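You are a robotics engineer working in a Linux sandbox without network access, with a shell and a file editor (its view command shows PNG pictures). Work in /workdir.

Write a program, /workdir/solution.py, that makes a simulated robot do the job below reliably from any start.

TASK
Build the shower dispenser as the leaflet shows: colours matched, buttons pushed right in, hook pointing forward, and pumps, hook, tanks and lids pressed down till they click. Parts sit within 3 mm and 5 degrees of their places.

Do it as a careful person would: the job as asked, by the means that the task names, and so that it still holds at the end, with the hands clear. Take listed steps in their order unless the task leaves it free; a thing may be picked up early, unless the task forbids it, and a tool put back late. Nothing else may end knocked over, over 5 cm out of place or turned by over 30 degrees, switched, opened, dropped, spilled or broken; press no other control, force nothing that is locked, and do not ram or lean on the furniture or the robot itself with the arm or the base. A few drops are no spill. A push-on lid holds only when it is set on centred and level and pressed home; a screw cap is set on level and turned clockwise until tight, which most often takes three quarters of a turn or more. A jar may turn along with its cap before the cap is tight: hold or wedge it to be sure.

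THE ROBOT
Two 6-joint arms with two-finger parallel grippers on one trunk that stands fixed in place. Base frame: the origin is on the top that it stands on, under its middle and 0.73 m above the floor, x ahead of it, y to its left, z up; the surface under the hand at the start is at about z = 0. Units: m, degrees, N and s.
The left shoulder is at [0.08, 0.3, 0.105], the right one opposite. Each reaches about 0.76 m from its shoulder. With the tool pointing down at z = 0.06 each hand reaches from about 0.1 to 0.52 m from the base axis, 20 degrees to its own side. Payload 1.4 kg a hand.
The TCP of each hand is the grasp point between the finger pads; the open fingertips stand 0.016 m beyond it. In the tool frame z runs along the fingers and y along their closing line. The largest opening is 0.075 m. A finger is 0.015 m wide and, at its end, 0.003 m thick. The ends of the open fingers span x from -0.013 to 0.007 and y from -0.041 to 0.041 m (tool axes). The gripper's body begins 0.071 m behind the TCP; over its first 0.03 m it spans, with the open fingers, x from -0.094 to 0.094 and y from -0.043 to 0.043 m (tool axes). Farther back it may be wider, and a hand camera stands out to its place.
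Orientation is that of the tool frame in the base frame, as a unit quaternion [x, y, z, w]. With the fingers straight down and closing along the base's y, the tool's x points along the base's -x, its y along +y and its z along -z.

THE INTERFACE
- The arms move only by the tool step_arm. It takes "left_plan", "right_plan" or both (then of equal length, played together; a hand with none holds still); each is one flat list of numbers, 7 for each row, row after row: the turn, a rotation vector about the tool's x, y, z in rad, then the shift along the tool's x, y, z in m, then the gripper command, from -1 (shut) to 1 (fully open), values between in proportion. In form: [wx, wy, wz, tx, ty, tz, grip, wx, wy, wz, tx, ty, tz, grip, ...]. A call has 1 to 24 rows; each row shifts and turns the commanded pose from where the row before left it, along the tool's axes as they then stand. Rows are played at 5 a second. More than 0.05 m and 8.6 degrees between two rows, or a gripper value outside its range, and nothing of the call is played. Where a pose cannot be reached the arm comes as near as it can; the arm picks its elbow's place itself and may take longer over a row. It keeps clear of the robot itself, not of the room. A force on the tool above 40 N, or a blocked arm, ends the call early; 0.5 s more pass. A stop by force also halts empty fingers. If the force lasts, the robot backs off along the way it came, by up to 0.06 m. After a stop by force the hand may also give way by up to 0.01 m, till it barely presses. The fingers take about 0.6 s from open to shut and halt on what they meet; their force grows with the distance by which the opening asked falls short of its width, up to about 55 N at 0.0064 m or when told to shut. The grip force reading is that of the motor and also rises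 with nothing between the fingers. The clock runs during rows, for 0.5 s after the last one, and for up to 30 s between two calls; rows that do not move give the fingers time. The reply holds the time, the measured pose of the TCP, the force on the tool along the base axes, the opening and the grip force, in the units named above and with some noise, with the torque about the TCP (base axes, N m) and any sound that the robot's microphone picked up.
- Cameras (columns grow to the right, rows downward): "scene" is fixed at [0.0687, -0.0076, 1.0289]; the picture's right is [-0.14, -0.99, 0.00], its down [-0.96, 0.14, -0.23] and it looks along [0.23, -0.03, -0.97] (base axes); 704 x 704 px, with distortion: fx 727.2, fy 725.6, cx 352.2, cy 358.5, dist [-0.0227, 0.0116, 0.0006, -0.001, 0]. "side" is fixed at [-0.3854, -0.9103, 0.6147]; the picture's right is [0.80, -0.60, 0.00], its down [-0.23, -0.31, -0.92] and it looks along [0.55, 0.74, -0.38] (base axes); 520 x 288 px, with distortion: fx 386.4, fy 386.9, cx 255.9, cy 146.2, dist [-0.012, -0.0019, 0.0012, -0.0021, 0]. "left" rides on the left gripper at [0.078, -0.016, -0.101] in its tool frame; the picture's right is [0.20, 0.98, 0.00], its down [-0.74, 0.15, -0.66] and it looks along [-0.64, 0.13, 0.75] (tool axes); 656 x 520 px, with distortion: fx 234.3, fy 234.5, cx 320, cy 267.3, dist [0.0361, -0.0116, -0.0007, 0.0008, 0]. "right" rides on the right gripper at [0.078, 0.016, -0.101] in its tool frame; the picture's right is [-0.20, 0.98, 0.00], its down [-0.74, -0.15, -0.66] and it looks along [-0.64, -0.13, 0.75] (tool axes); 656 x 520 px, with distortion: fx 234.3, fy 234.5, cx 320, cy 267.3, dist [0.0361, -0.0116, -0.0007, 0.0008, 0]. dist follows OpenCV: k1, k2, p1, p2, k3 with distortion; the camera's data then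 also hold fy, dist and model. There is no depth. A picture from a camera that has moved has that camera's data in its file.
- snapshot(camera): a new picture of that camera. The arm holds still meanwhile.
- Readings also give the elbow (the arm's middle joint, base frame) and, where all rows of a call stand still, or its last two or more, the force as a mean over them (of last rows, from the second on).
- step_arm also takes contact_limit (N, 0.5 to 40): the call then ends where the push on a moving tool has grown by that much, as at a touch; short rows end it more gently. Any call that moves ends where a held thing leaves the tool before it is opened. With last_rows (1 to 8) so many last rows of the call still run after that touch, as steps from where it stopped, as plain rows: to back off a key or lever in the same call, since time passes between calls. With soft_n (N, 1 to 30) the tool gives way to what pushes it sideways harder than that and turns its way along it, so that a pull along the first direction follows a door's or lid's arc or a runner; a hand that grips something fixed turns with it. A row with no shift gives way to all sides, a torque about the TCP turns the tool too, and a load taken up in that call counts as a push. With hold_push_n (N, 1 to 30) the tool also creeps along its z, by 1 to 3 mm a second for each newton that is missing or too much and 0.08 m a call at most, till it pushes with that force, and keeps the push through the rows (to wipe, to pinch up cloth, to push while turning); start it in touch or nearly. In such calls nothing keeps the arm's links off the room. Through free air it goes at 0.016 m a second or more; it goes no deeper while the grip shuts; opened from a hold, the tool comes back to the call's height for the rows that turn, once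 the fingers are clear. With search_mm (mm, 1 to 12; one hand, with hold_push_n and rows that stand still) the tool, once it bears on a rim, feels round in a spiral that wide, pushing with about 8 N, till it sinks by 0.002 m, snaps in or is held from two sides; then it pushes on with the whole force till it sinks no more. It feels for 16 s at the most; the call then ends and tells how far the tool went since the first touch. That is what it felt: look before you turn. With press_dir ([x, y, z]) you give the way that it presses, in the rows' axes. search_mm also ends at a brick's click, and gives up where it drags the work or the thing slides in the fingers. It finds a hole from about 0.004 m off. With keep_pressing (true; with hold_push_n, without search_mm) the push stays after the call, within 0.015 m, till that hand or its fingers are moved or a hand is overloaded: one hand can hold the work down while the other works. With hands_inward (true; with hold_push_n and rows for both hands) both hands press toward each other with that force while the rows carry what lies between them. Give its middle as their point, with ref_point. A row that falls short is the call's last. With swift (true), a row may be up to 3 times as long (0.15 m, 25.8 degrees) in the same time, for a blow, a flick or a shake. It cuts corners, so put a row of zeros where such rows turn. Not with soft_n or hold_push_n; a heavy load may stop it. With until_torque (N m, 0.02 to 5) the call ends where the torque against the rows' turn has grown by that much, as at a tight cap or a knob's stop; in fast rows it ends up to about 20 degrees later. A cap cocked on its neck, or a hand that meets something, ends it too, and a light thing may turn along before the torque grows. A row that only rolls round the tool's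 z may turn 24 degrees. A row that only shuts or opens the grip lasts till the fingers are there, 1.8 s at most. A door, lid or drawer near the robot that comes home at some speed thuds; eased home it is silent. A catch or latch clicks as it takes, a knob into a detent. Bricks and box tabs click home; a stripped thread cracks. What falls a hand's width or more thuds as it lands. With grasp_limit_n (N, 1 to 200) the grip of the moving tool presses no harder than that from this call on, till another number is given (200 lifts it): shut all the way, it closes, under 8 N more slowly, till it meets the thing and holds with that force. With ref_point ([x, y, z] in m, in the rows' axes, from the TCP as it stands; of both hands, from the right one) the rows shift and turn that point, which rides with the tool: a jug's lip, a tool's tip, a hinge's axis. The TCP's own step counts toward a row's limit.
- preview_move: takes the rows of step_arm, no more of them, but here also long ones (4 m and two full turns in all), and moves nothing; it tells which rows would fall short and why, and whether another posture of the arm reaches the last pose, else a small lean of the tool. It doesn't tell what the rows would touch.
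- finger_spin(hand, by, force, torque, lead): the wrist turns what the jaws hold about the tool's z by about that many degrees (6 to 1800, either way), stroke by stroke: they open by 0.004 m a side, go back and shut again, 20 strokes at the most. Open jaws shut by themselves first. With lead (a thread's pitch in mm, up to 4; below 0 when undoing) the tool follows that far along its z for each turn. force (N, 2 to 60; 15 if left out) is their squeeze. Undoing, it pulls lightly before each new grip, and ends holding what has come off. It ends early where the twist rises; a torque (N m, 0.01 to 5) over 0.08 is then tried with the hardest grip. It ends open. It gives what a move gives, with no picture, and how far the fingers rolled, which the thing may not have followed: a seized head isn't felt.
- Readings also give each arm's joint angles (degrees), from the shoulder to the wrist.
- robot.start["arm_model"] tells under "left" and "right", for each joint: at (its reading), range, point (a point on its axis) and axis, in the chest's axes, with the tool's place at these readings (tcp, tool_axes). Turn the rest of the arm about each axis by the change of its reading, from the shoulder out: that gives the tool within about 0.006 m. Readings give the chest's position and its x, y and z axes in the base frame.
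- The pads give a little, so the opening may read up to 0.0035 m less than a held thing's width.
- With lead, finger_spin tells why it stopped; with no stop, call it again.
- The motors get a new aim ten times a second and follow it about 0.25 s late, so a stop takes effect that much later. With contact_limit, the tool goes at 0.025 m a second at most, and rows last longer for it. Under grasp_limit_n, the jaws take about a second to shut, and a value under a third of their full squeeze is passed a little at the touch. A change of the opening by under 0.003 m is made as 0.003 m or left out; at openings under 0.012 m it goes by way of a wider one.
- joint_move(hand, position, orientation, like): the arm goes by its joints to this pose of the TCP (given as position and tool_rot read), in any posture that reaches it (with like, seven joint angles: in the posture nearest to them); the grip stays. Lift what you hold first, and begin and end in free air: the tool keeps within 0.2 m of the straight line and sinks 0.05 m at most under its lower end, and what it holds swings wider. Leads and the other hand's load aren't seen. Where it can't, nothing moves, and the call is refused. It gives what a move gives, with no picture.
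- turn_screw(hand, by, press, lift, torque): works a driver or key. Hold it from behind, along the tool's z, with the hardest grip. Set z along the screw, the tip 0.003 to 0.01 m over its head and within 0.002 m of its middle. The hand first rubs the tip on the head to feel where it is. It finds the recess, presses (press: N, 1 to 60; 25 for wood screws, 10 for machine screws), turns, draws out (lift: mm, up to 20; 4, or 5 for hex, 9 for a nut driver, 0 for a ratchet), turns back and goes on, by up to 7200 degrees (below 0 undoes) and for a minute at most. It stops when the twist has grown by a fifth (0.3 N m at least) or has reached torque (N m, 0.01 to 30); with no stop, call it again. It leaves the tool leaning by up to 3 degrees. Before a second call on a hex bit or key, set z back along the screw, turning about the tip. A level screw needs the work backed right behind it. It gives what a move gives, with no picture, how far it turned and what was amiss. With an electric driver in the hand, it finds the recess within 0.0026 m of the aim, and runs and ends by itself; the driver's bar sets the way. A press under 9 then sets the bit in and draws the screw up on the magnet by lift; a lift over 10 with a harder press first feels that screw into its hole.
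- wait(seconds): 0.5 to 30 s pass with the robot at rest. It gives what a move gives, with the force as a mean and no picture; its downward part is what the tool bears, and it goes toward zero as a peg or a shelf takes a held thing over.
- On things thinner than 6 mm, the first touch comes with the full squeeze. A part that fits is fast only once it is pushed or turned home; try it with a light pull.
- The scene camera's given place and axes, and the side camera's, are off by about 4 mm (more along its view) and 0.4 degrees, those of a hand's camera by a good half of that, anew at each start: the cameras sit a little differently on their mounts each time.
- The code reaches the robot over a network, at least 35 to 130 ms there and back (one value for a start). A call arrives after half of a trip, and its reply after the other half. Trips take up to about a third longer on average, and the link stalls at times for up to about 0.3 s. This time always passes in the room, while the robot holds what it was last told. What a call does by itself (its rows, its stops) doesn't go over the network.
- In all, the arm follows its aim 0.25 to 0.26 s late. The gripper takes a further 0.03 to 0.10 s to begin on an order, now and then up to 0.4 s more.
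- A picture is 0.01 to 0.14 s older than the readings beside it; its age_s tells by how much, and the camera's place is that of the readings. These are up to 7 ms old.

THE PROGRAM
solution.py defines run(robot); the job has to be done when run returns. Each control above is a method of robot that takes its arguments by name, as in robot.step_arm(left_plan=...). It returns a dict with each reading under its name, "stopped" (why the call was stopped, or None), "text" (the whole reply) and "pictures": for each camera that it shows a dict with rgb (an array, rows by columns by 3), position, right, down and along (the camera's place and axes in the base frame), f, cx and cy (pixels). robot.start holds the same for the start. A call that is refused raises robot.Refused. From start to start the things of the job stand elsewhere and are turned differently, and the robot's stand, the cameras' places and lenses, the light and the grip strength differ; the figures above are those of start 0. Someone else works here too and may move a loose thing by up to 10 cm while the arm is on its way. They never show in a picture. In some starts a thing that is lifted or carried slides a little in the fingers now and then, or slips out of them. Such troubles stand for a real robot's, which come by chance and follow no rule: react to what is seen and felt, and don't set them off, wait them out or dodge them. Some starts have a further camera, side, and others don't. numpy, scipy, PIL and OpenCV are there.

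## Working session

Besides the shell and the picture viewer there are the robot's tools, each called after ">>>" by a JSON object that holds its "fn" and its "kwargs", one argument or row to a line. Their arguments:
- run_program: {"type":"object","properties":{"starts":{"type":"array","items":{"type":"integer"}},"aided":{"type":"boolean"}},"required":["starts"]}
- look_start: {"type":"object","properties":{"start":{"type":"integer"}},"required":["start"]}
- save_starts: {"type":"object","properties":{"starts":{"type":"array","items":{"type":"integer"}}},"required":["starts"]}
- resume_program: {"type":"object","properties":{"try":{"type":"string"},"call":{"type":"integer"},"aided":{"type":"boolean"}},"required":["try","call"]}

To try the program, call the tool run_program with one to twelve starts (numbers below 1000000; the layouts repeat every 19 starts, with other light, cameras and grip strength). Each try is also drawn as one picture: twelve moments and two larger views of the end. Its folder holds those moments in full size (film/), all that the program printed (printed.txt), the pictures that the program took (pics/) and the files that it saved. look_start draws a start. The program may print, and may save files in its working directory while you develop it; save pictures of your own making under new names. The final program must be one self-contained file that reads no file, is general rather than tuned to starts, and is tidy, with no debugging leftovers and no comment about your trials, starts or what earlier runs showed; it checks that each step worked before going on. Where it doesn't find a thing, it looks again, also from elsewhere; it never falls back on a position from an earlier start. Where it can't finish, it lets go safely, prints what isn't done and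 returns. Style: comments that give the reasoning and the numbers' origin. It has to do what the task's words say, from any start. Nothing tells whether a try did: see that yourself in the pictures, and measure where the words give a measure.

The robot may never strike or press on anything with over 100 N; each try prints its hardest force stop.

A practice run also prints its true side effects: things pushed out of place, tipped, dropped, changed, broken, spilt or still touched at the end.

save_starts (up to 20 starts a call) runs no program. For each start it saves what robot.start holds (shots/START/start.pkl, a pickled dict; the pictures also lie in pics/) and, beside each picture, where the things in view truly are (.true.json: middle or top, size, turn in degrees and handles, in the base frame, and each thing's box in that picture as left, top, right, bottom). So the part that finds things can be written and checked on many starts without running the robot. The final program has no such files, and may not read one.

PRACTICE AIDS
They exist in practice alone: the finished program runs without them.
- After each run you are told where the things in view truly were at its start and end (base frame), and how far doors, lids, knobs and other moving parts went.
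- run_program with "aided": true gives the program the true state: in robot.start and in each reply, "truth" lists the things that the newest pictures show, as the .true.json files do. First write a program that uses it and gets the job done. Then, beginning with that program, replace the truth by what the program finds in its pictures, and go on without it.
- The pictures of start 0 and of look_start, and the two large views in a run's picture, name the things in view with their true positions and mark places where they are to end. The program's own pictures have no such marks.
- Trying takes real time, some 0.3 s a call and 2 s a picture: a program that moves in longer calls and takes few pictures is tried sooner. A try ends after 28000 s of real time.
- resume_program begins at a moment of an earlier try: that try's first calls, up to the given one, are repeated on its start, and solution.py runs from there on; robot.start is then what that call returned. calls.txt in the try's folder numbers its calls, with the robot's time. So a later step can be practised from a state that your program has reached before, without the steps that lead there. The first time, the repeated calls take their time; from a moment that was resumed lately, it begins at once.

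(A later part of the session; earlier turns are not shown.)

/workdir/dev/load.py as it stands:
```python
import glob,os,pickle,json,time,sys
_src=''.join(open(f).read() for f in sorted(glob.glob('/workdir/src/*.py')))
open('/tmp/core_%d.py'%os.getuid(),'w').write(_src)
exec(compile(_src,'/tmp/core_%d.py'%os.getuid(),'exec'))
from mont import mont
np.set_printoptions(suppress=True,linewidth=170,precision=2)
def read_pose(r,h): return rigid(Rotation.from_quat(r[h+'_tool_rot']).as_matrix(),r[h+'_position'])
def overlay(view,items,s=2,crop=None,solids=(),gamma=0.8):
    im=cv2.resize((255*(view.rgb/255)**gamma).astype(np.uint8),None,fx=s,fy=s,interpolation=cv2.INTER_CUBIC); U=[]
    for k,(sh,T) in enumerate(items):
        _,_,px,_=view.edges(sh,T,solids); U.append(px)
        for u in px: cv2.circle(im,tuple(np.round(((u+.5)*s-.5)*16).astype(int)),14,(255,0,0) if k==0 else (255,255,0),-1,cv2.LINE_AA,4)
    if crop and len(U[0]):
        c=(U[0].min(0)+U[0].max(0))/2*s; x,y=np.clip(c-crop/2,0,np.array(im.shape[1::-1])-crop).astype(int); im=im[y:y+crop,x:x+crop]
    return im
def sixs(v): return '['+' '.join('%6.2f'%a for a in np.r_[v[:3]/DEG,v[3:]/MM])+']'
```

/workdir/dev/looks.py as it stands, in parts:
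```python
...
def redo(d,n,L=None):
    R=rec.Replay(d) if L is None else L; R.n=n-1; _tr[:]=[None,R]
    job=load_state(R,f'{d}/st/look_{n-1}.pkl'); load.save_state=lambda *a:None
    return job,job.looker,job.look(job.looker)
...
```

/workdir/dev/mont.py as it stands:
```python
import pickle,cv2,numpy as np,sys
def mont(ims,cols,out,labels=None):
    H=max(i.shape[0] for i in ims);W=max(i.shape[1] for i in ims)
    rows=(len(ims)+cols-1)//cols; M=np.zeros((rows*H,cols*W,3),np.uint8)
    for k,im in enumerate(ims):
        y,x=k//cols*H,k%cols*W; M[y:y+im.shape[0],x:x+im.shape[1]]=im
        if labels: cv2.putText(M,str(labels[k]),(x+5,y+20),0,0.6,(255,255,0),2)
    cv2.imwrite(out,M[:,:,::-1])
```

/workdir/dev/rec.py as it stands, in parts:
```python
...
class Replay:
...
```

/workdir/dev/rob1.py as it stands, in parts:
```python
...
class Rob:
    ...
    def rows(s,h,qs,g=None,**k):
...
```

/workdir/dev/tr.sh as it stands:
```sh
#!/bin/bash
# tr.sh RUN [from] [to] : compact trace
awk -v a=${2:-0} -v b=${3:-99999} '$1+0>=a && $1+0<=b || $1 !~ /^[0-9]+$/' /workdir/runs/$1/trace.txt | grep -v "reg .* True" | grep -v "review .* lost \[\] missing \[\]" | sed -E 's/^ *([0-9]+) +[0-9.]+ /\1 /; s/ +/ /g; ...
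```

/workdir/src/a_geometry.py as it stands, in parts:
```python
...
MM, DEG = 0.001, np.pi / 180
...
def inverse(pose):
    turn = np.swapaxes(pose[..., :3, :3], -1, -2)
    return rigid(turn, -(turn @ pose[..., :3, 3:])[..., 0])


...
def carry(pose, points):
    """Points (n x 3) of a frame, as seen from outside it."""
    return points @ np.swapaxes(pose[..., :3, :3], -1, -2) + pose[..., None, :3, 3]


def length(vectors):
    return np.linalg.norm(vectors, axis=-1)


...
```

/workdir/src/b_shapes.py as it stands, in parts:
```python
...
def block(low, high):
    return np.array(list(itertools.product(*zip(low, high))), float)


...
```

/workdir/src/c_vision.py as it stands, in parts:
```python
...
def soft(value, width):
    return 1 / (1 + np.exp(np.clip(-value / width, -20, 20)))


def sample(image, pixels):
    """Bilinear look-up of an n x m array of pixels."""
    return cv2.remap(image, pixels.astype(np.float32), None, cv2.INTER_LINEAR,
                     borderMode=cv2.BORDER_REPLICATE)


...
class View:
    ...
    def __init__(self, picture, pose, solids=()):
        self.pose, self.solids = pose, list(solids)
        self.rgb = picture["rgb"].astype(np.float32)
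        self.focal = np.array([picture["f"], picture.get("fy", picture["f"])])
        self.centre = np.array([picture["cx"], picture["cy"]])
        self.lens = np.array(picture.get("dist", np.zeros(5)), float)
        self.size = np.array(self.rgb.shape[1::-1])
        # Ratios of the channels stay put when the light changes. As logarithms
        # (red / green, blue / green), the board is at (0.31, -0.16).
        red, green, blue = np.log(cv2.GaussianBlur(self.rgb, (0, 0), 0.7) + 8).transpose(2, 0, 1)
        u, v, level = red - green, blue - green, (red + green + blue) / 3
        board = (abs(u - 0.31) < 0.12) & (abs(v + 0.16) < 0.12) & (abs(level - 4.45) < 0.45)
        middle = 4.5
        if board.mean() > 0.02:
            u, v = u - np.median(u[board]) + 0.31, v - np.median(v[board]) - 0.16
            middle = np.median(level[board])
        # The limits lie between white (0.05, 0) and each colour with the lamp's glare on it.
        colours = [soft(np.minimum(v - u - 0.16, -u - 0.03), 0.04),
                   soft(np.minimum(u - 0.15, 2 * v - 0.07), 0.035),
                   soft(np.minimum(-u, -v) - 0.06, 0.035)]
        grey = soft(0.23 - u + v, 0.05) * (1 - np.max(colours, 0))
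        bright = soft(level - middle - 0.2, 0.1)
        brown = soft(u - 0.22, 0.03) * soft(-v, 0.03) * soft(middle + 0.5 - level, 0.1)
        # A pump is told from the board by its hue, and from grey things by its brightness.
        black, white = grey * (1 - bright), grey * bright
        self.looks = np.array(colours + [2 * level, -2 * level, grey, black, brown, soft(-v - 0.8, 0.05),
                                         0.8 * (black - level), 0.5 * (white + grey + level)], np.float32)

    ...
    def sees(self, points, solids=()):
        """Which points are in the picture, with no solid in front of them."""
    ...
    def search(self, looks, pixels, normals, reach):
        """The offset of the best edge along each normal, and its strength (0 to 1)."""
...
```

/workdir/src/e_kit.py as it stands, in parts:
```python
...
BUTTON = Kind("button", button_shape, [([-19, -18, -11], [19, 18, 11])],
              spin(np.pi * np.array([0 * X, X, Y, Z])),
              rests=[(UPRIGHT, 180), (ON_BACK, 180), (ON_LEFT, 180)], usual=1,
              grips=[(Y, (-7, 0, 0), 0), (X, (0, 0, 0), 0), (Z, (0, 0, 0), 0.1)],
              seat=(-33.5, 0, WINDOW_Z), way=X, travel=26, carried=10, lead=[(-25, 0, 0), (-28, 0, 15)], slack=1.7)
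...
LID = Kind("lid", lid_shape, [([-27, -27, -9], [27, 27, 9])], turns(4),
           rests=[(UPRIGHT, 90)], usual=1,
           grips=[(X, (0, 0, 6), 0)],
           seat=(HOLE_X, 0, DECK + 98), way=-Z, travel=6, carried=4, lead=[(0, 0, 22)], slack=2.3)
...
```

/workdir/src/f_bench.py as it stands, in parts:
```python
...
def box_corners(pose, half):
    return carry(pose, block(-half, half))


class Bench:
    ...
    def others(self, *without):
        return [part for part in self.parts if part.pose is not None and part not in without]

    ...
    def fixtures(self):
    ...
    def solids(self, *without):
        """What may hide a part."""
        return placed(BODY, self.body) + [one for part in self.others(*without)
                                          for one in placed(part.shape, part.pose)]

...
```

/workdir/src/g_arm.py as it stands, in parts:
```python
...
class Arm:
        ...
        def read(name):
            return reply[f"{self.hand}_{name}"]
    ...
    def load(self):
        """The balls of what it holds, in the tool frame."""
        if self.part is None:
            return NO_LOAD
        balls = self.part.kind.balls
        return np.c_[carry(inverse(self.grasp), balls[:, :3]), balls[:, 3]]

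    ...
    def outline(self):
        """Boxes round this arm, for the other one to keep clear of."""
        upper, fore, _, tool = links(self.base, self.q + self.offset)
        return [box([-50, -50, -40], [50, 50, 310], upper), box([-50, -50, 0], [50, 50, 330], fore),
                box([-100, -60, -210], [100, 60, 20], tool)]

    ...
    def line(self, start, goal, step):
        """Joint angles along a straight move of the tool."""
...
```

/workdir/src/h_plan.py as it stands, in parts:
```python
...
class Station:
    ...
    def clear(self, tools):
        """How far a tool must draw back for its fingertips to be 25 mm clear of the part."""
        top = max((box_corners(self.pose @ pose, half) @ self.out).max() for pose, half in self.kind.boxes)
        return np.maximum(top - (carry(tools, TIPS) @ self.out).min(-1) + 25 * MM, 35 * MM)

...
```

```bash
cd /workdir && ls -l --time-style=full-iso runs/014_start19/ runs/014_start22 | grep -v "^total" | awk '{print $7,$9}' | head -20; ls -l --time-style=full-iso solution.py; dev/tr.sh 014_start19 174 209 | grep -v "^ *\(File\|try\|~\|self\|r=f\|return\|proud\|raise\|<\)"; dev/tr.sh 014_start19 405 422 | grep "^[0-9]"
```

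```text
 
00:00:00.000000000 calls.txt
23:18:54.045792222 film
00:00:00.000000000 film.png
23:18:28.753791297 log.pkl
23:18:28.711411376 pics
23:18:29.113791310 printed.txt
22:54:21.277718800 solution.py
23:18:27.985791269 st
23:18:29.113791310 trace.txt
 
 
00:00:00.000000000 calls.txt
23:51:27.353863613 film
00:00:00.000000000 film.png
23:50:13.189860903 log.pkl
23:49:55.483034416 pics
23:50:13.197860903 printed.txt
22:54:23.470605039 solution.py
23:49:54.345860214 st
-rw-r--r-- 1 agent agent 97890 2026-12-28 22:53:54.989624127 +0000 solution.py
174 measure 1.9 0.52/37 [-1.05 0.12 -0.00 0.11 0.67 1.85] true [7 77 55] tilt 0 yaw -135.0, est-true [0.6 0.7 1.9]
174 ADVANCE ['blue button', 'pink button', 'green button']
177 pick blue button [-60 -290 23] up[0 0 1] cost 3.4 right lean 0 w38 true [-61 -290 23] tilt 0 yaw 70.0, est-true [0.9 -0.1 -0]
177 pick pink button [-63 187 23] up[0 -0 1] cost 1.3 right lean 40 w36 true [-63 188 23] tilt 0 yaw 135.0, est-true [0.4 -0.8 -0.2]
177 pick green button [-122 248 23] up[-0 0 1] cost 4.0 right lean 40 w38 true [-122 249 23] tilt 0 yaw 82.0, est-true [0.1 -0.9 -0.2]
177 pick pink button [-63 187 23] up[0 -0 1] cost 1.3 right lean 40 w36 true [-63 188 23] tilt 0 yaw 135.0, est-true [0.4 -0.8 -0.2]
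181 pick pink button [-62 189 23] up[-0 0 1] cost 0.6 right lean 40 w36 true [-63 188 23] tilt 0 yaw 135.0, est-true [1.5 0.8 -0]
183 settle x2 1.3 [0.25 -0.20 0.17 -3.33 -1.06 -3.06]
184 glide [0.19 0.71 2.47] F [1.6 1 2.4]
185 fingers 0.0 -> 35.1 55.3
186 glide [-0.1 -1.78 -6.92] F [0.6 -0.8 -3.9]
187 hand 0.48/38 [-0.06 1.49 0.16 -0.45 -0.01 -0.48] gap 35.1
187 true [-64 186 57] tilt 1 yaw 135.0, est-true [1.3 0.4 0.4]
187 place SEAT [-50 13 38] up[0 0 1] lean 42
189 hand 0.68/36 [0.14 9.48 -0.23 -4.19 0.15 10.01] gap 35.1
189 true [-88 10 52] tilt 2 yaw 90.0, est-true [11.1 0.8 -4.5]
189 place SEAT [-50 13 38] up[0 0 1] lean 51
191 hand 0.55/36 [-0.03 0.20 0.02 -0.10 0.04 -0.10] gap 35.1
191 true [-98 12 55] tilt 11 yaw 90.0, est-true [11.5 0.5 -3.4]
192 glide [2 -1.92 -1.6] F [-1.4 3.2 2]
195 settle x3 0.7 [-0.05 0.00 -0.04 -0.15 -0.65 -0.29]
196 hand 0.65/28 [-0.14 -0.01 0.19 0.10 0.19 0.04] gap 35.1
196 true [-74 12 42] tilt 11 yaw 90.0, est-true [11.9 0.7 -3.3]
196 gate [0.40 -0.03 -0.04 0.35 -0.28 0.72]
197 glide [0.58 -0.78 0.13] F [-2.1 -0.5 1]
199 hand 0.69/28 [0.01 -0.05 -0.06 -0.00 0.16 0.02] gap 35.1
199 true [-61 12 42] tilt 12 yaw 90.0, est-true [12.2 0.8 -3.5]
199 sink True [0.7 -0.21 0.51]
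200 fingers 43.0 -> 43.0 0.1
201 glide [1.76 -2.78 -1.84] F [1.1 -3.7 -1.3]
201 ADVANCE ['blue button', 'pink button', 'green button']
201 push pink button right cost 1.7 lean 50
203 TROUBLE the pink button is not in its seat
203 ADVANCE ['blue button', 'pink button', 'green button']
206 pick blue button [-60 -290 23] up[0 0 1] cost 3.5 right lean 0 w38 true [-61 -290 23] tilt 0 yaw 70.0, est-true [0.9 -0.1 -0]
206 pick pink button [-60 16 23] up[0 0 1] cost 1.3 right lean 40 w36 true [-61 15 23] tilt 0 yaw 90.0, est-true [0.8 0.6 -0]
206 pick green button [-121 250 23] up[-0 -0 1] cost 4.0 right lean 40 w38 true [-122 249 23] tilt 0 yaw 82.0, est-true [1.2 1.3 -0.1]
206 pick pink button [-60 16 23] up[0 0 1] cost 1.3 right lean 40 w36 true [-61 15 23] tilt 0 yaw 90.0, est-true [0.8 0.6 -0]
209 pick pink button [-56 15 19] up[0.01 0.04 1] cost inf left lean 178 w36 true [-61 15 23] tilt 0 yaw 90.0, est-true [5.4 -0.2 -3.8]
209 TROUBLE there is no way to take the pink button
209 ADVANCE ['blue button', 'pink button', 'green button']

405 glide [1.05 0.78 1.47] F [-0.1 1.7 2]
406 fingers 0.0 -> 35.1 55.2
407 glide [0.58 -2.27 -2.04] F [-4.3 -6.1 -3]
408 hand 0.93/38 [-0.21 0.68 -0.18 -0.39 0.01 0.47] gap 35.1
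408 true [-4 161 84] tilt 1 yaw 137.0, est-true [1.2 1 -0.8]
408 place SEAT [-49 77 38] up[0 0 1] lean 31
410 hand 0.70/38 [-0.01 0.36 0.18 0.48 0.11 -0.88] gap 35.1
410 true [-90 73 51] tilt 1 yaw 90.0, est-true [-0 0.9 0.4]
411 glide [-0.27 0.78 2.62] F [-0.7 0.4 1.6]
414 settle x3 0.5 [0.12 -0.01 0.03 0.07 -0.04 0.59]
415 hand 0.73/38 [0.02 -0.05 -0.19 0.18 0.08 -0.20] gap 35.1
415 true [-62 76 38] tilt 1 yaw 90.0, est-true [-0.1 1 0.5]
415 gate [-0.19 -0.19 0.10 0.42 -0.00 0.45]
416 glide [-0.63 -0.47 -0.14] F [-1.9 -4.9 -1.7]
418 hand 0.82/25 [0.05 0.23 -0.11 0.02 0.03 -0.20] gap 35.1
418 true [-50 76 37] tilt 1 yaw 90.0, est-true [-0 0.7 1.1]
418 sink True [-0.53 -0.28 0.11]
419 fingers 43.0 -> 43.0 0.1
420 glide [2.22 -1.43 -1.97] F [1.7 5.4 0.3]
420 ADVANCE ['blue button', 'pink button', 'green button']
420 push blue button right cost 1.7 lean 50
422 TROUBLE the blue button is not in its seat
422 ADVANCE ['blue button', 'pink button', 'green button']
```

```bash
cd /workdir/dev && python3 looks.py ../runs/014_start19 196 199 203 418 422 478 z | tail -3; grep -c . ../runs/014_start19/calls.txt; ls ../runs/014_start19/st | sort -t_ -k2 -n | tr '\n' ' ' | cut -c1-1500
```

```text
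 418    0.0   hand 0.82/25 [ 0.05  0.23 -0.11  0.02  0.03 -0.20] gap 35.1
 418    0.0     true [-50.  76.  37.] tilt 1 yaw 90.0, est-true [-0.   0.7  1.1]
 422    0.0   reg right True 0.64/228 x7 [-0.20  0.32 -0.08  1.21  0.67  1.52] 0.7s
481
state_37.pkl look_40.pkl look_45.pkl look_48.pkl look_51.pkl look_54.pkl state_57.pkl look_61.pkl look_69.pkl state_70.pkl look_75.pkl look_80.pkl look_83.pkl look_93.pkl look_99.pkl look_102.pkl look_105.pkl look_110.pkl state_113.pkl look_114.pkl look_122.pkl state_123.pkl look_128.pkl look_133.pkl look_136.pkl look_142.pkl look_148.pkl look_151.pkl look_155.pkl look_160.pkl state_163.pkl look_164.pkl look_173.pkl state_174.pkl look_180.pkl look_186.pkl look_188.pkl look_190.pkl look_195.pkl look_198.pkl state_201.pkl look_202.pkl state_203.pkl look_208.pkl state_209.pkl look_214.pkl look_219.pkl look_221.pkl look_227.pkl look_229.pkl look_231.pkl look_233.pkl look_235.pkl state_236.pkl look_241.pkl look_243.pkl look_245.pkl look_247.pkl look_252.pkl look_255.pkl look_262.pkl look_266.pkl look_271.pkl look_277.pkl look_282.pkl look_288.pkl look_291.pkl look_296.pkl look_301.pkl look_306.pkl look_315.pkl look_320.pkl look_325.pkl look_330.pkl look_334.pkl look_339.pkl look_349.pkl look_354.pkl look_359.pkl look_364.pkl look_368.pkl look_372.pkl look_377.pkl look_383.pkl look_386.pkl look_388.pkl state_393.pkl look_400.pkl look_402.pkl look_407.pkl look_409.pkl look_414.pkl look_417.pkl state_420.pkl look_421.pkl state_422.pkl look_429.pkl look_435.pkl look_437.pkl look_446.pkl look_451.pkl look_455.pkl look_459.pkl look_463.pkl look_466.pkl look_469.pkl state_472.pkl look_473.pkl state_478.pkl look_480.pkl Traceback (most recent call last):
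  File "/workdir/dev/looks.py", line 20, in <module>
    for n in ns: ims.append(show(*redo(d,n,R),*((2.5,600) if zoom else (1.4,None))))
                                  ~~~~^^^^^^^
  File "/workdir/dev/looks.py", line 7, in redo
    job=load_state(R,f'{d}/st/look_{n-1}.pkl'); load.save_state=lambda *a:None
  File "<string>", line 55, in load_state
FileNotFoundError: [Errno 2] No such file or directory: '../runs/014_start19/st/look_477.pkl'
```

```bash
cd /workdir/dev && python3 looks.py ../runs/014_start19 187 189 209 418 422 474 z | tail -12
```

```text
 187    0.0   reg right True 0.74/168 x2 [-0.02  0.10 -0.06  0.90  0.41  0.51] 0.2s
 187    0.0   hand 0.48/38 [-0.06  1.49  0.16 -0.45 -0.01 -0.48] gap 35.1
 187    0.0     true [-64. 186.  57.] tilt 1 yaw 135.0, est-true [1.3 0.4 0.4]
 189    0.0   reg right True 0.64/170 x7 [-0.14 -0.25  0.52 -1.62  0.50 -0.57] 0.5s
 189    0.0   hand 0.68/36 [ 0.14  9.48 -0.23 -4.19  0.15 10.01] gap 35.1
 189    0.0     true [-88.  10.  52.] tilt 2 yaw 90.0, est-true [11.1  0.8 -4.5]
 209    0.0   reg right True 0.74/479 x2 [-0.12 -0.23 -0.02 -0.27  0.79 -1.25] 0.2s
 418    0.0   reg right True 0.70/243 x2 [ 0.02 -0.02 -0.02  0.14  0.17  0.11] 0.2s
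 418    0.0   hand 0.82/25 [ 0.05  0.23 -0.11  0.02  0.03 -0.20] gap 35.1
 418    0.0     true [-50.  76.  37.] tilt 1 yaw 90.0, est-true [-0.   0.7  1.1]
 422    0.0   reg right True 0.64/228 x7 [-0.20  0.32 -0.08  1.21  0.67  1.52] 0.7s
 474    0.0   reg left True 0.59/171 x7 [ 0.00 -0.05 -0.00  0.21  0.11 -0.27] 0.5s
```

View /workdir/v/a.png

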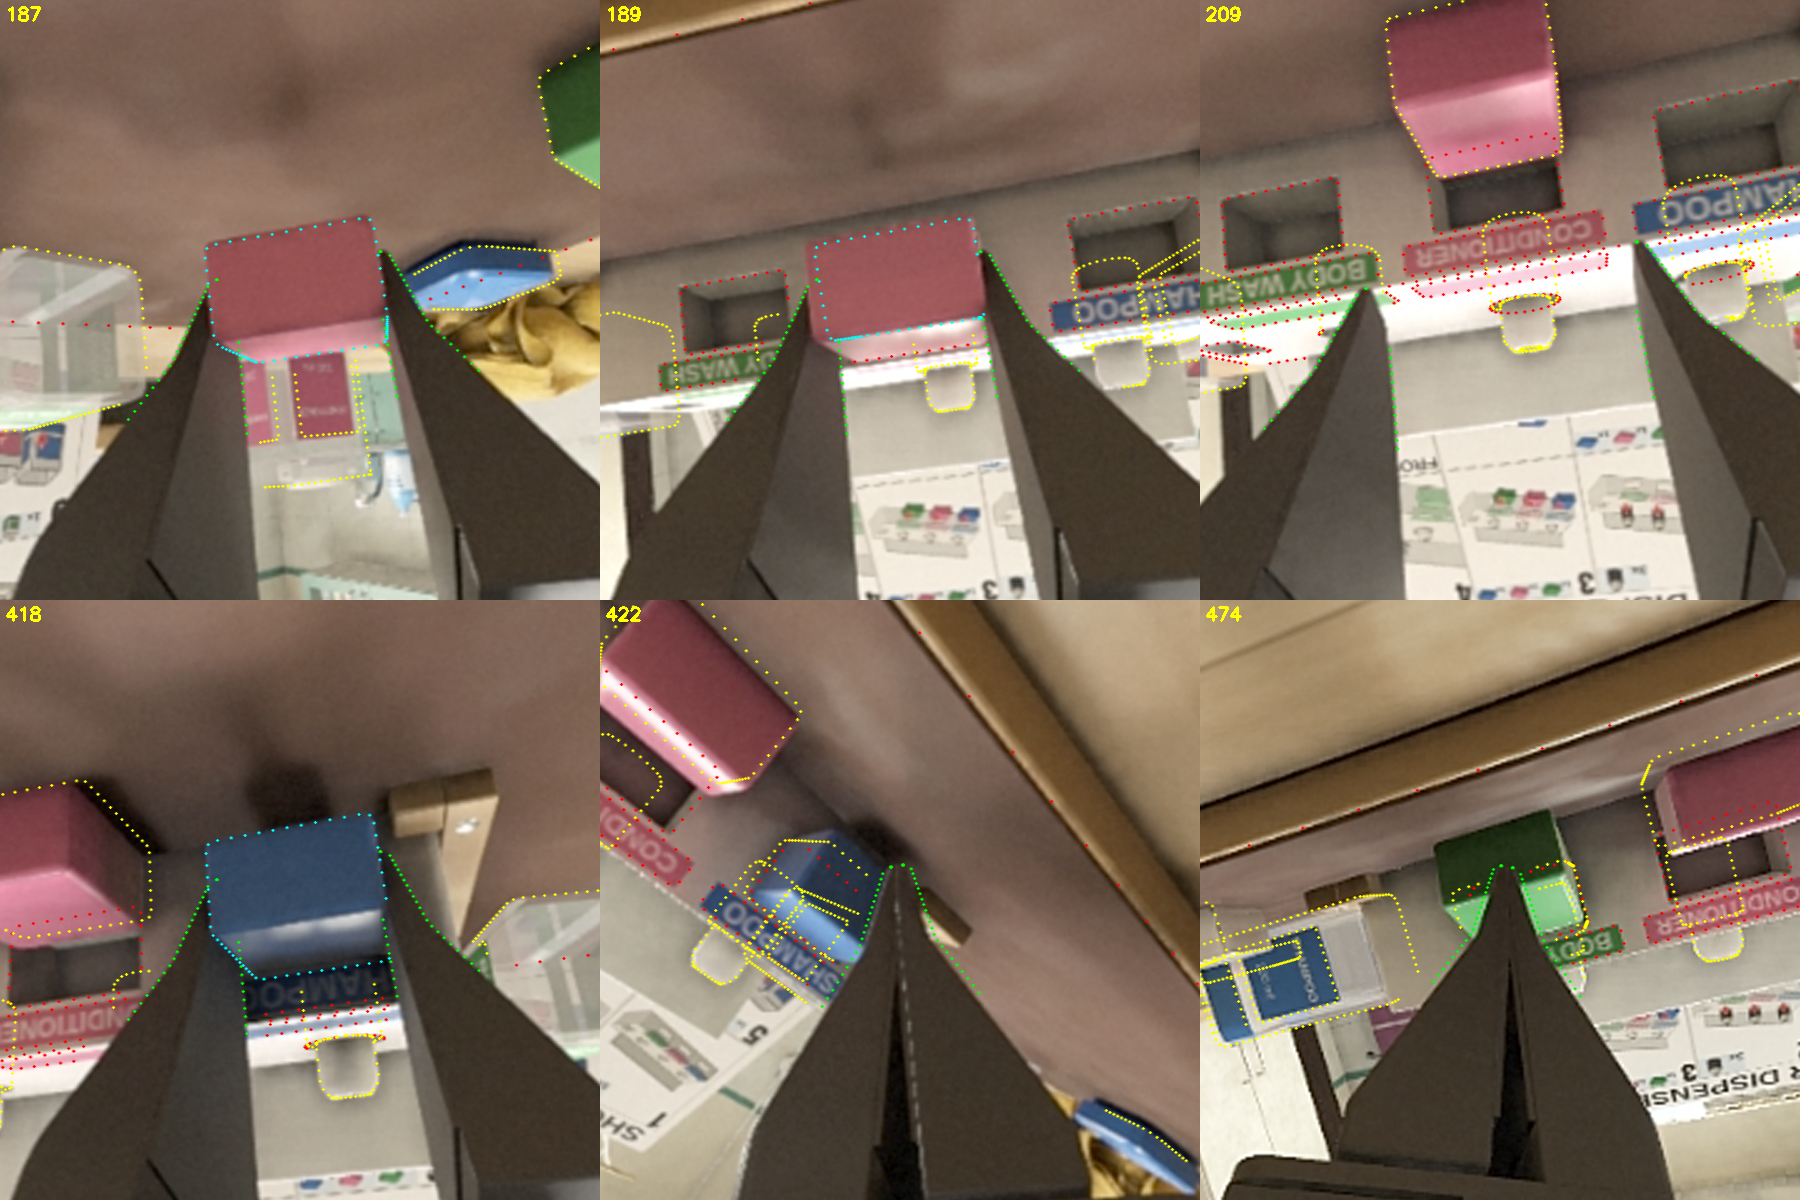

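```bash
cd /workdir
cd dev && cat > t32.py <<'EOF'
from looks import *
import load,random
S={}
def add(k,v,mask):
    m=cv2.erode(mask,np.ones((7,7),np.uint8))>0
    if m.sum()<10: return
    idx=np.argwhere(m); idx=idx[np.random.permutation(len(idx))[:60]]
    S.setdefault(k,[]).append(np.c_[v.rgbs[idx[:,0],idx[:,1]],np.tile(v.shiftuv,(len(idx),1))])
for d in ('../runs/014_start19','../runs/014_start21','../runs/014_start22'):
    R=rec.Replay(d); load.T=lambda *a:None
    ns=sorted(int(f[5:-4])+1 for f in os.listdir(d+'/st') if f.startswith('look')); random.seed(0); ns=random.sample(ns,55)
    for n in ns:
        try: job,arm,v=redo(d,n,R)
        except BaseException as e: continue
        b=job.bench; v.rgbs=cv2.GaussianBlur(v.rgb,(0,0),0.7)
        l=np.log(v.rgbs+8); u,w,lev=l[...,0]-l[...,1],l[...,2]-l[...,1],l.mean(2)
        board=(abs(u-0.31)<0.12)&(abs(w+0.16)<0.12)&(abs(lev-4.45)<0.45)
        v.shiftuv=[0.31-np.median(u[board]),-0.16-np.median(w[board])] if board.mean()>0.02 else [0,0]
        tool=arm.tool(); masks={}
        fm=np.zeros(v.size[::-1],np.uint8)
        for sgn in (1,-1):
            for c in ([(5.7,0,16),(5.7,3,16),(-6,0,16),(6,0,-11),(6,7.5,-11),(-29,0,-11)],[(6,0,-11),(6,7.5,-11),(-29,0,-11),(7,2,-62),(7,30,-62),(-75,2,-62)]):
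                c=np.array(c,float); c[:,1]=sgn*(c[:,1]+arm.gap/MM/2); fm|=v.outline(carry(tool,c*MM))
        fm|=v.outline(carry(tool,block([-95,-70,-70],[10,70,-64])*MM))
        add('finger',v,fm); big=cv2.dilate(fm,np.ones((15,15),np.uint8))
        items=[(p,p.pose) for p in b.others()]+([(arm.part,tool@inverse(arm.grasp))] if arm.part else [])
        M=[v.outline(carry(P,p.shape.corners)) for p,P in items]; bm=v.outline(box_corners(*b.fixtures()[0]))|v.outline(box_corners(*b.fixtures()[1]))
        for (p,P),m in zip(items,M):
            if p.kind in(BUTTON,LID) and p.seat is None and v.sees(carry(P,p.shape.points),b.solids(p)).mean()>0.5:
                add(p.colour,v,m&(1-big)&(1-np.max([k for k in M if k is not m],0))&(1-bm*(p is not arm.part)).astype(np.uint8))
        allm=cv2.dilate(np.max(M,0)|bm|big,np.ones((11,11),np.uint8))
        add('board',v,v.outline(carry(b.body,block([-130,-340,11],[140,365,12])*MM))&(1-allm))
        add('table',v,v.outline(carry(b.body,block([-220,-340,0],[-145,365,1])*MM))&(1-allm))
        add('plate',v,v.outline(box_corners(*b.fixtures()[1]))&(1-big)&(1-np.max(M,0)))
pickle.dump({k:np.vstack(a) for k,a in S.items()},open('colours.pkl','wb'))
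EOF
time python3 t32.py; cat > t33.py <<'EOF'
import pickle,numpy as np,cv2
S=pickle.load(open('colours.pkl','rb')); ims=[]
for norm in (0,1):
    im=np.full((800,900,3),255,np.uint8); P=lambda u,v:(int(400+u*380),int(400-v*380))
    for g in np.arange(-1,1.3,0.2): cv2.line(im,P(g,-1),P(g,1),(225,)*3); cv2.line(im,P(-1,g),P(1.3,g),(225,)*3); cv2.putText(im,'%.1f'%g,P(g,-0.98),0,0.4,(0,0,0)); cv2.putText(im,'%.1f'%g,P(-1.03,g),0,0.4,(0,0,0))
    for k,c in dict(finger=(0,0,0),table=(230,200,0),plate=(150,150,150),board=(140,70,20),blue=(0,0,255),green=(0,170,0),pink=(255,0,160)).items():
        a=S[k]; a=a[np.random.permutation(len(a))[:3500]]; l=np.log(a[:,:3]+8)
        for u,v in zip(l[:,0]-l[:,1]+norm*a[:,3],l[:,2]-l[:,1]+norm*a[:,4]): cv2.circle(im,P(u,v),1,c,-1)
    ims.append(im)
cv2.imwrite('../v/a.png',np.hstack(ims)[...,::-1])
EOF
python3 t33.py
```

```text
real	2m33.962s
user	2m45.978s
sys	0m0.820s
```

View /workdir/v/a.png

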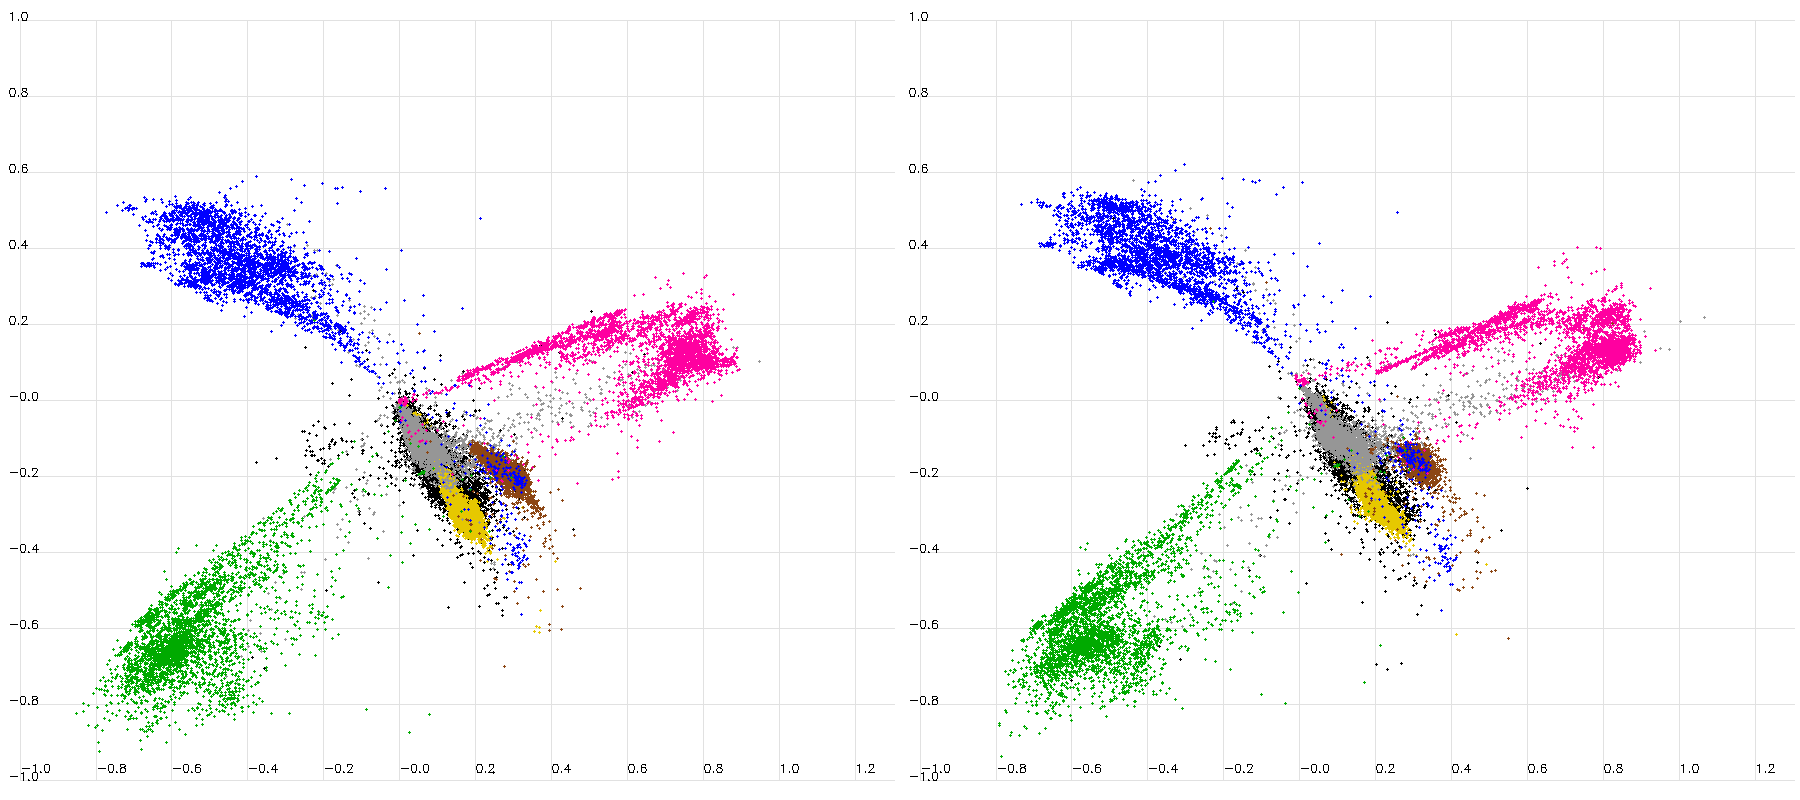

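```bash
cd /workdir && cat > dev/sub.py <<'EOF'
def sub(p,a,b):
    p='/workdir/src/'+p if '/' not in p else p
    s=open(p).read(); assert s.count(a)==1,(p,a[:60],s.count(a)); open(p,'w').write(s.replace(a,b))
EOF
cd dev && python3 - <<'EOF'
from sub import sub
sub('c_vision.py','''        colours = [soft(np.minimum(v - u - 0.16, -u - 0.03), 0.04),
                   soft(np.minimum(u - 0.15, 2 * v - 0.07), 0.035),
                   soft(np.minimum(-u, -v) - 0.06, 0.035)]
        grey = soft(0.23 - u + v, 0.05) * (1 - np.max(colours, 0))
''','''        tints = np.array([np.minimum(v - u - 0.16, -u - 0.03), np.minimum(u - 0.15, u + 1.5 * v - 0.26),
                          np.minimum(-u, -v) - 0.06])
        grey = soft(0.23 - u + v, 0.05) * soft(-tints.max(0), 0.035)
        # A part tints the white beside it, so its own fuller colour must count for more.
        colours = list(soft(tints, 0.035) * np.clip(0.7 + tints, 0.7, 1.2))
''')
EOF
cat > t34.py <<'EOF'
"""in-hand looks: score and error against the truth"""
from looks import *
import load,re
for d in sys.argv[1:]:
    R=rec.Replay(d); out=[]; load.T=lambda *a:out.append(' '.join(map(str,a))); rows={}
    for n in sorted(int(f[5:-4])+1 for f in os.listdir(d+'/st') if f.startswith('look')):
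        st=pickle.load(open(f'{d}/st/look_{n-1}.pkl','rb')); a=st['arms'][st['arm']]
        if a['part'] is None: continue
        nm=st['parts'][a['part']]['name']
        if len(rows.get(nm,[]))>=14: continue
        out.clear(); job,arm,v=redo(d,n,R)
        e=np.array(re.search(r'est-true \[(.*)\]',out[-1])[1].split(),float)
        rows.setdefault(nm,[]).append('%d:%.2f%s'%(n,job.debug.score,'(%.0f)'%length(e) if length(e)>2.5 else ''))
    for k,r in rows.items(): print(d[-7:],k,' '.join(r))
EOF
(python3 t34.py ../runs/014_start19 ../runs/014_start21 &  python3 t34.py ../runs/014_start22; wait); sed -n 1,13p t18.py
```

```text
start22 pump 45:0.59 48:0.52 63:0.74 66:0.77 69:0.64 74:0.63 99:0.62 102:0.64 117:0.71 120:0.79 123:0.70 126:0.70(3) 152:0.68(6) 154:0.58(4)
start22 blue button 206:0.90(3) 209:0.65 215:0.75(8) 224:0.69(8) 229:0.71(7) 234:0.67(7) 239:0.81(8) 244:0.86(8) 249:0.76(8) 255:0.83(8) 260:0.84(9) 264:0.74(8) 269:0.75(7) 272:0.82(7)
start22 pink button 456:0.84 458:0.91 469:0.70 471:0.76(3) 473:0.66(4) 475:0.66(6) 479:0.72 483:0.52 485:0.64(6) 490:0.68 494:0.72(9) 499:0.69 502:0.73(8) 504:0.74(8)
start19 pump 46:0.76(3) 49:0.68 52:0.64 55:0.60 81:0.72 84:0.59 100:0.75 103:0.79 106:0.69 111:0.68 134:0.82 137:0.78 149:0.79 152:0.77
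start19 pink button 187:0.63 189:0.76 191:0.75(12) 196:0.63(11) 199:0.60(12)
start19 blue button 220:0.96(5) 222:0.93(7) 253:0.73(3) 256:0.80(10) 263:0.51 267:0.60 272:0.63 278:0.73(8) 283:0.76(6) 289:0.80 292:0.60 297:0.67 302:0.58 307:0.65
start19 green button 436:0.80(8) 438:0.67(3) 452:0.91 456:0.68(3) 460:0.60 464:0.76(12) 467:0.90(12) 470:0.91(11)
start21 pump 49:0.74(3) 52:0.68 54:0.66 65:0.78 68:0.84 74:0.72 77:0.74(3) 105:0.83 108:0.60 114:0.59 118:0.54 146:0.77(3) 149:0.66 151:0.63
start21 green button 192:0.93 194:0.82 205:0.74 208:0.61 213:0.66(9) 218:0.65 224:0.69(9) 231:0.83(4) 234:0.66(14) 239:0.68 247:0.77(7) 250:0.88(8) 255:0.79(10) 260:0.82(8)
start21 blue button 445:0.77(11) 448:0.78(8) 466:0.74 468:0.91(8) 475:0.58 480:0.67 484:0.74(7) 489:0.84(4) 494:0.81(4) 501:0.73(6) 507:0.73(7) 509:0.80(4) 514:0.78(4) 518:0.78
from det import *
ims=[];lab=[]
for a in sys.argv[1:]:
    v,b,T,s=setup(a); t2=time.time(); b.find_parts(v); o=[]
    for p in b.parts:
        c=match(p,T)
        if p.pose is None: o.append('%s MISSING%s'%(p.name,p.debug)); continue
        d=min([(length(centre(p)-t['centre'])*1000,t['tilt'],t['yaw']) for t in c],default=(99,0,0)); tilt=np.arccos(p.pose[2,2].clip(-1,1))/DEG
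        if p.kind is BUTTON and abs((np.arctan2(p.pose[1,0],p.pose[0,0])/DEG-d[2])%180-90)>10: o.append(p.name+' yaw90')
        if d[0]>4 or abs(min(tilt,180-tilt)-min(d[1],180-d[1]))>4 or max(p.debug)<0.5: o.append('%s %.0fmm %.0f/%.0f %s'%(p.name,d[0],tilt,d[1],np.array(p.debug)))
    print(a.split('/')[-1],'leaf' if b.leaflet is not None else 'NOLEAF',len(b.clutter),'%.1fs'%(time.time()-t2),'; '.join(o))
    ims.append(topdown(v,b,800)); lab.append(s)
mont(ims[:6],2,'../v/a.png',lab[:6])
```

```bash
cd /workdir && dev/tr.sh 014_start19 226 248 | grep "^[0-9]" | grep -v "reg\|review"; echo; grep -B7 -A1 "TROUBLE.*\(reach\|held up\|no place\)" runs/014_start21/trace.txt | sed -E 's/ +/ /g' | cut -c1-200 | grep -v "reg \| true"; grep -c "TEXT" runs/014_*/trace.txt; grep -h TEXT runs/014_*/trace.txt | grep -v snap | cut -c1-200
```

```text
226 glide [-0 -1.22 -0.37] F [-0.6 1.8 -4.3]
226 pick blue button [70 -320 23] up[0 0 1] cost 1.3 right lean 40 w36 true [74 -319 23] tilt 0 yaw 89.0, est-true [-4 -1 0]
228 pick blue button [68 -320 23] up[-0 -0 1] cost 2.0 right lean 30 w36 true [74 -319 23] tilt 0 yaw 89.0, est-true [-6.1 -0.7 -0.2]
230 pick blue button [74 -318 23] up[0 -0 1] cost 1.3 right lean 40 w36 true [74 -319 23] tilt 0 yaw 89.0, est-true [0.3 0.6 0]
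232 pick blue button [69 -320 23] up[0 0 1] cost 2.0 right lean 30 w36 true [74 -319 23] tilt 0 yaw 89.0, est-true [-5 -0.8 -0.3]
234 pick blue button [74 -318 23] up[-0 0 1] cost 1.3 right lean 40 w36 true [74 -319 23] tilt 0 yaw 89.0, est-true [0.2 0.5 -0]
236 TROUBLE the blue button looks different each time
236 ADVANCE ['blue button', 'pink button', 'green button']
239 pick blue button [70 -320 23] up[-0 -0 1] cost 2.0 right lean 30 w36 true [74 -319 23] tilt 0 yaw 89.0, est-true [-4 -1 -0.3]
239 pick pink button [-56 15 19] up[0.01 0.04 1] cost inf left lean 178 w36 true [-61 15 23] tilt 0 yaw 90.0, est-true [5.4 -0.2 -3.8]
239 pick green button [-121 250 23] up[-0 -0 1] cost 4.0 right lean 40 w38 true [-122 249 23] tilt 0 yaw 82.0, est-true [1.2 1.3 -0.1]
239 pick blue button [70 -320 23] up[-0 -0 1] cost 2.0 right lean 30 w36 true [74 -319 23] tilt 0 yaw 89.0, est-true [-4 -1 -0.3]
242 pick blue button [74 -318 23] up[0 -0 1] cost 1.3 right lean 40 w36 true [74 -319 23] tilt 0 yaw 89.0, est-true [0.2 0.5 -0]
244 pick blue button [71 -320 23] up[-0 0 1] cost 2.0 right lean 30 w36 true [74 -319 23] tilt 0 yaw 89.0, est-true [-3.4 -0.6 -0.2]
246 pick blue button [74 -318 23] up[0 0 1] cost 1.3 right lean 40 w36 true [74 -319 23] tilt 0 yaw 89.0, est-true [0.3 0.7 -0.1]
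248 pick blue button [72 -321 22] up[0 0 1] cost 0.8 right lean 40 w36 true [74 -319 23] tilt 0 yaw 89.0, est-true [-1.6 -2 -0.6]

 174 425.2 review True lost [] missing [] 0.1s
 175 428.3 TEXT right hand out of reach, approached as far as the arm can: row 8 (row 8: the arm would meet the robot's body; short by 0.004 m and 0.0 degrees)
 178 431.7 glide [-0.06 0.52 -3.57] F [ 0.7 -1.5 -2.4]
 178 431.7 TROUBLE the right arm was stopped (out of reach)
 178 431.7 ADVANCE ['blue button', 'pink button', 'green button']
--
 413 876.2 settle x5 0.7 [ 0.27 0.12 -0.26 -0.17 -0.43 -0.74]
 414 876.2 hand 0.68/34 [-0.05 3.85 -0.27 -0.98 -0.01 -2.13] gap 35.3
 421 888.8 glide [1. 3.71 0.82] F [ 0.1 0.2 -1.6]
 422 890.6 glide [-3.29 1.3 1.22] F [ 0.3 2.2 -1.3]
 423 892.2 glide [-2.2 1.53 -2.95] F [ 0.9 0.4 -2.8]
 423 892.2 TROUBLE the left arm is held up
--
 649 1336.4 settle x3 0.6 [-0.03 0.03 0.13 0.32 0.35 -0.84]
 650 1336.4 hand 0.68/37 [-0.09 -24.57 -0.23 -2.46 0.00 -2.06] gap 35.0
 659 1357.8 glide [-1.03 -5.61 1.99] F [-0.3 0.5 2.3]
 660 1359.6 glide [-2.58 2.1 0.44] F [1.5 2.3 0. ]
 661 1361.2 glide [-2.03 3.3 -1.28] F [ 1.6 -0.3 -2.9]
 661 1361.2 TROUBLE the left arm is held up
 662 1361.2 hand 0.55/38 [-0.11 0.67 0.03 0.17 0.03 -0.27] gap 35.0
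 662 1361.2 TROUBLE there is no place for the blue button
runs/014_start19/trace.txt:4
runs/014_start21/trace.txt:4
runs/014_start22/trace.txt:3
 475 1072.9   TEXT left hand out of reach, approached as far as the arm can: row 3 (row 3: the arm would meet the robot's body; short by 0.006 m and 2.0 degrees)
 175  428.3   TEXT right hand out of reach, approached as far as the arm can: row 8 (row 8: the arm would meet the robot's body; short by 0.004 m and 0.0 degrees)
```

```bash
cd /workdir && dev/tr.sh 014_start22 198 240 | grep "^[0-9]" | grep -v "review" | cut -c1-150; cd dev;  python3 looks.py ../runs/014_start22 206 209 215 219 224 229 z >/dev/null
```

```text
201 pick blue button [-90 -303 23] up[0 -0 1] cost 1.0 left lean 40 w36 true [-92 -303 23] tilt 0 yaw -123.0, est-true [1.8 -0.4 0.3]
202 settle x1 1.2 [0.08 -0.08 -0.28 -2.34 -1.12 -2.44]
203 glide [-1.5 -0.56 2.2] F [1.1 -0.1 1.8]
204 fingers 0.0 -> 35.1 56.5
205 glide [-0.67 1.6 -6.48] F [0.6 -0.7 1.2]
206 reg left False 0.82/36 x6 [0.02 -0.02 -0.02 -0.21 -0.03 -0.14]
206 hand 0.93/36 [-0.13 0.47 0.17 -0.09 0.10 -1.08] gap 35.1
206 true [-93 -301 58] tilt 1 yaw -123.0, est-true [2.4 -0.9 2]
206 place SEAT [-49 77 38] up[0 0 1] lean 41
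209 hand 0.71/37 [-0.30 0.49 0.02 0.47 0.02 -0.80] gap 35.1
209 true [-89 72 59] tilt 2 yaw -91.0, est-true [1 0.5 0.9]
210 glide [-1.49 -0.7 -0.13] F [-1.9 -0.7 2]
214 settle x4 0.4 [0.14 -0.20 0.05 -0.33 0.32 -0.07]
215 hand 0.78/30 [-0.01 23.49 -0.16 1.44 -0.05 5.76] gap 35.1
215 true [-63 77 38] tilt 1 yaw -91.0, est-true [2.7 0.1 -7.3]
223 settle x8 1.4 [0.03 -0.02 -0.26 -1.69 -0.31 0.45]
224 hand 0.76/30 [0.04 0.35 0.02 -0.29 0.11 0.43] gap 35.1
224 true [-67 76 44] tilt 25 yaw -91.0, est-true [5.6 0.8 -5.5]
224 gate [0.35 -0.42 -0.00 -1.11 0.16 0.48]
225 glide [-6.24 -2.86 -2.67] F [-11.9 3.5 10.7]
226 bear 4 [-6.23 -3.58 -0.67] F [-4.1 0.6 4.8] lag 5.4
227 bear 7 [-6 -3.13 -0.2] F [-6.7 0.7 4.5] lag 6.7
229 hand 0.76/39 [-0.15 -1.72 -0.12 -0.49 0.26 0.34] gap 35.1
229 true [-61 72 43] tilt 24 yaw -92.0, est-true [5.2 0.7 -5.4]
229 sink False [-6.29 -4.31 -0.35]
230 glide [-2.11 -0.07 -1.93] F [1.2 1.2 -3]
233 settle x3 0.7 [-0.19 0.11 0.05 -1.11 -0.17 0.72]
234 hand 0.71/54 [-0.11 -1.19 -0.00 -0.12 -0.05 0.05] gap 35.1
234 true [-67 76 44] tilt 23 yaw -91.0, est-true [5.6 0.6 -4.9]
234 gate [-0.20 1.08 0.13 -1.05 0.38 1.06]
235 glide [-2.74 0.58 -3.14] F [-2.2 -3.4 1]
236 bear 4 [-3.11 0.27 -2.63] F [-0.7 0.8 -3.5] lag 2.6
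237 bear 7 [-0.72 1.47 0.33] F [-2.1 -0.2 -2.3] lag 3.1
239 hand 0.84/39 [-0.13 -0.91 -0.44 -0.02 0.10 0.00] gap 35.1
239 true [-58 77 41] tilt 22 yaw -90.0, est-true [5.7 1.2 -5.2]
239 sink False [-2.84 1.22 -2.24]
240 glide [-2.72 -0.9 -1.64] F [2.7 0.1 -2.5]Traceback (most recent call last):
  File "/workdir/dev/looks.py", line 20, in <module>
    for n in ns: ims.append(show(*redo(d,n,R),*((2.5,600) if zoom else (1.4,None))))
                                  ~~~~^^^^^^^
  File "/workdir/dev/looks.py", line 7, in redo
    job=load_state(R,f'{d}/st/look_{n-1}.pkl'); load.save_state=lambda *a:None
  File "<string>", line 55, in load_state
FileNotFoundError: [Errno 2] No such file or directory: '../runs/014_start22/st/look_218.pkl'
```

```bash
cd /workdir/dev;  python3 looks.py ../runs/014_start22 206 209 215 224 229 239 z | grep hand
```

```text
 206    0.0   hand 0.90/36 [-0.12  0.48  0.17 -0.10  0.10 -1.08] gap 35.1
 209    0.0   hand 0.65/37 [-0.27  0.47  0.04  0.45  0.02 -0.77] gap 35.1
 215    0.0   hand 0.75/32 [-0.03 25.41 -0.38  1.96 -0.18  5.62] gap 35.1
 224    0.0   hand 0.69/30 [ 0.05  0.31  0.01 -0.29  0.10  0.40] gap 35.1
 229    0.0   hand 0.71/39 [-0.02 -2.15 -0.13 -0.50  0.24  0.31] gap 35.1
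 239    0.0   hand 0.81/39 [-0.08 -0.83 -0.42 -0.04  0.11  0.03] gap 35.1
```

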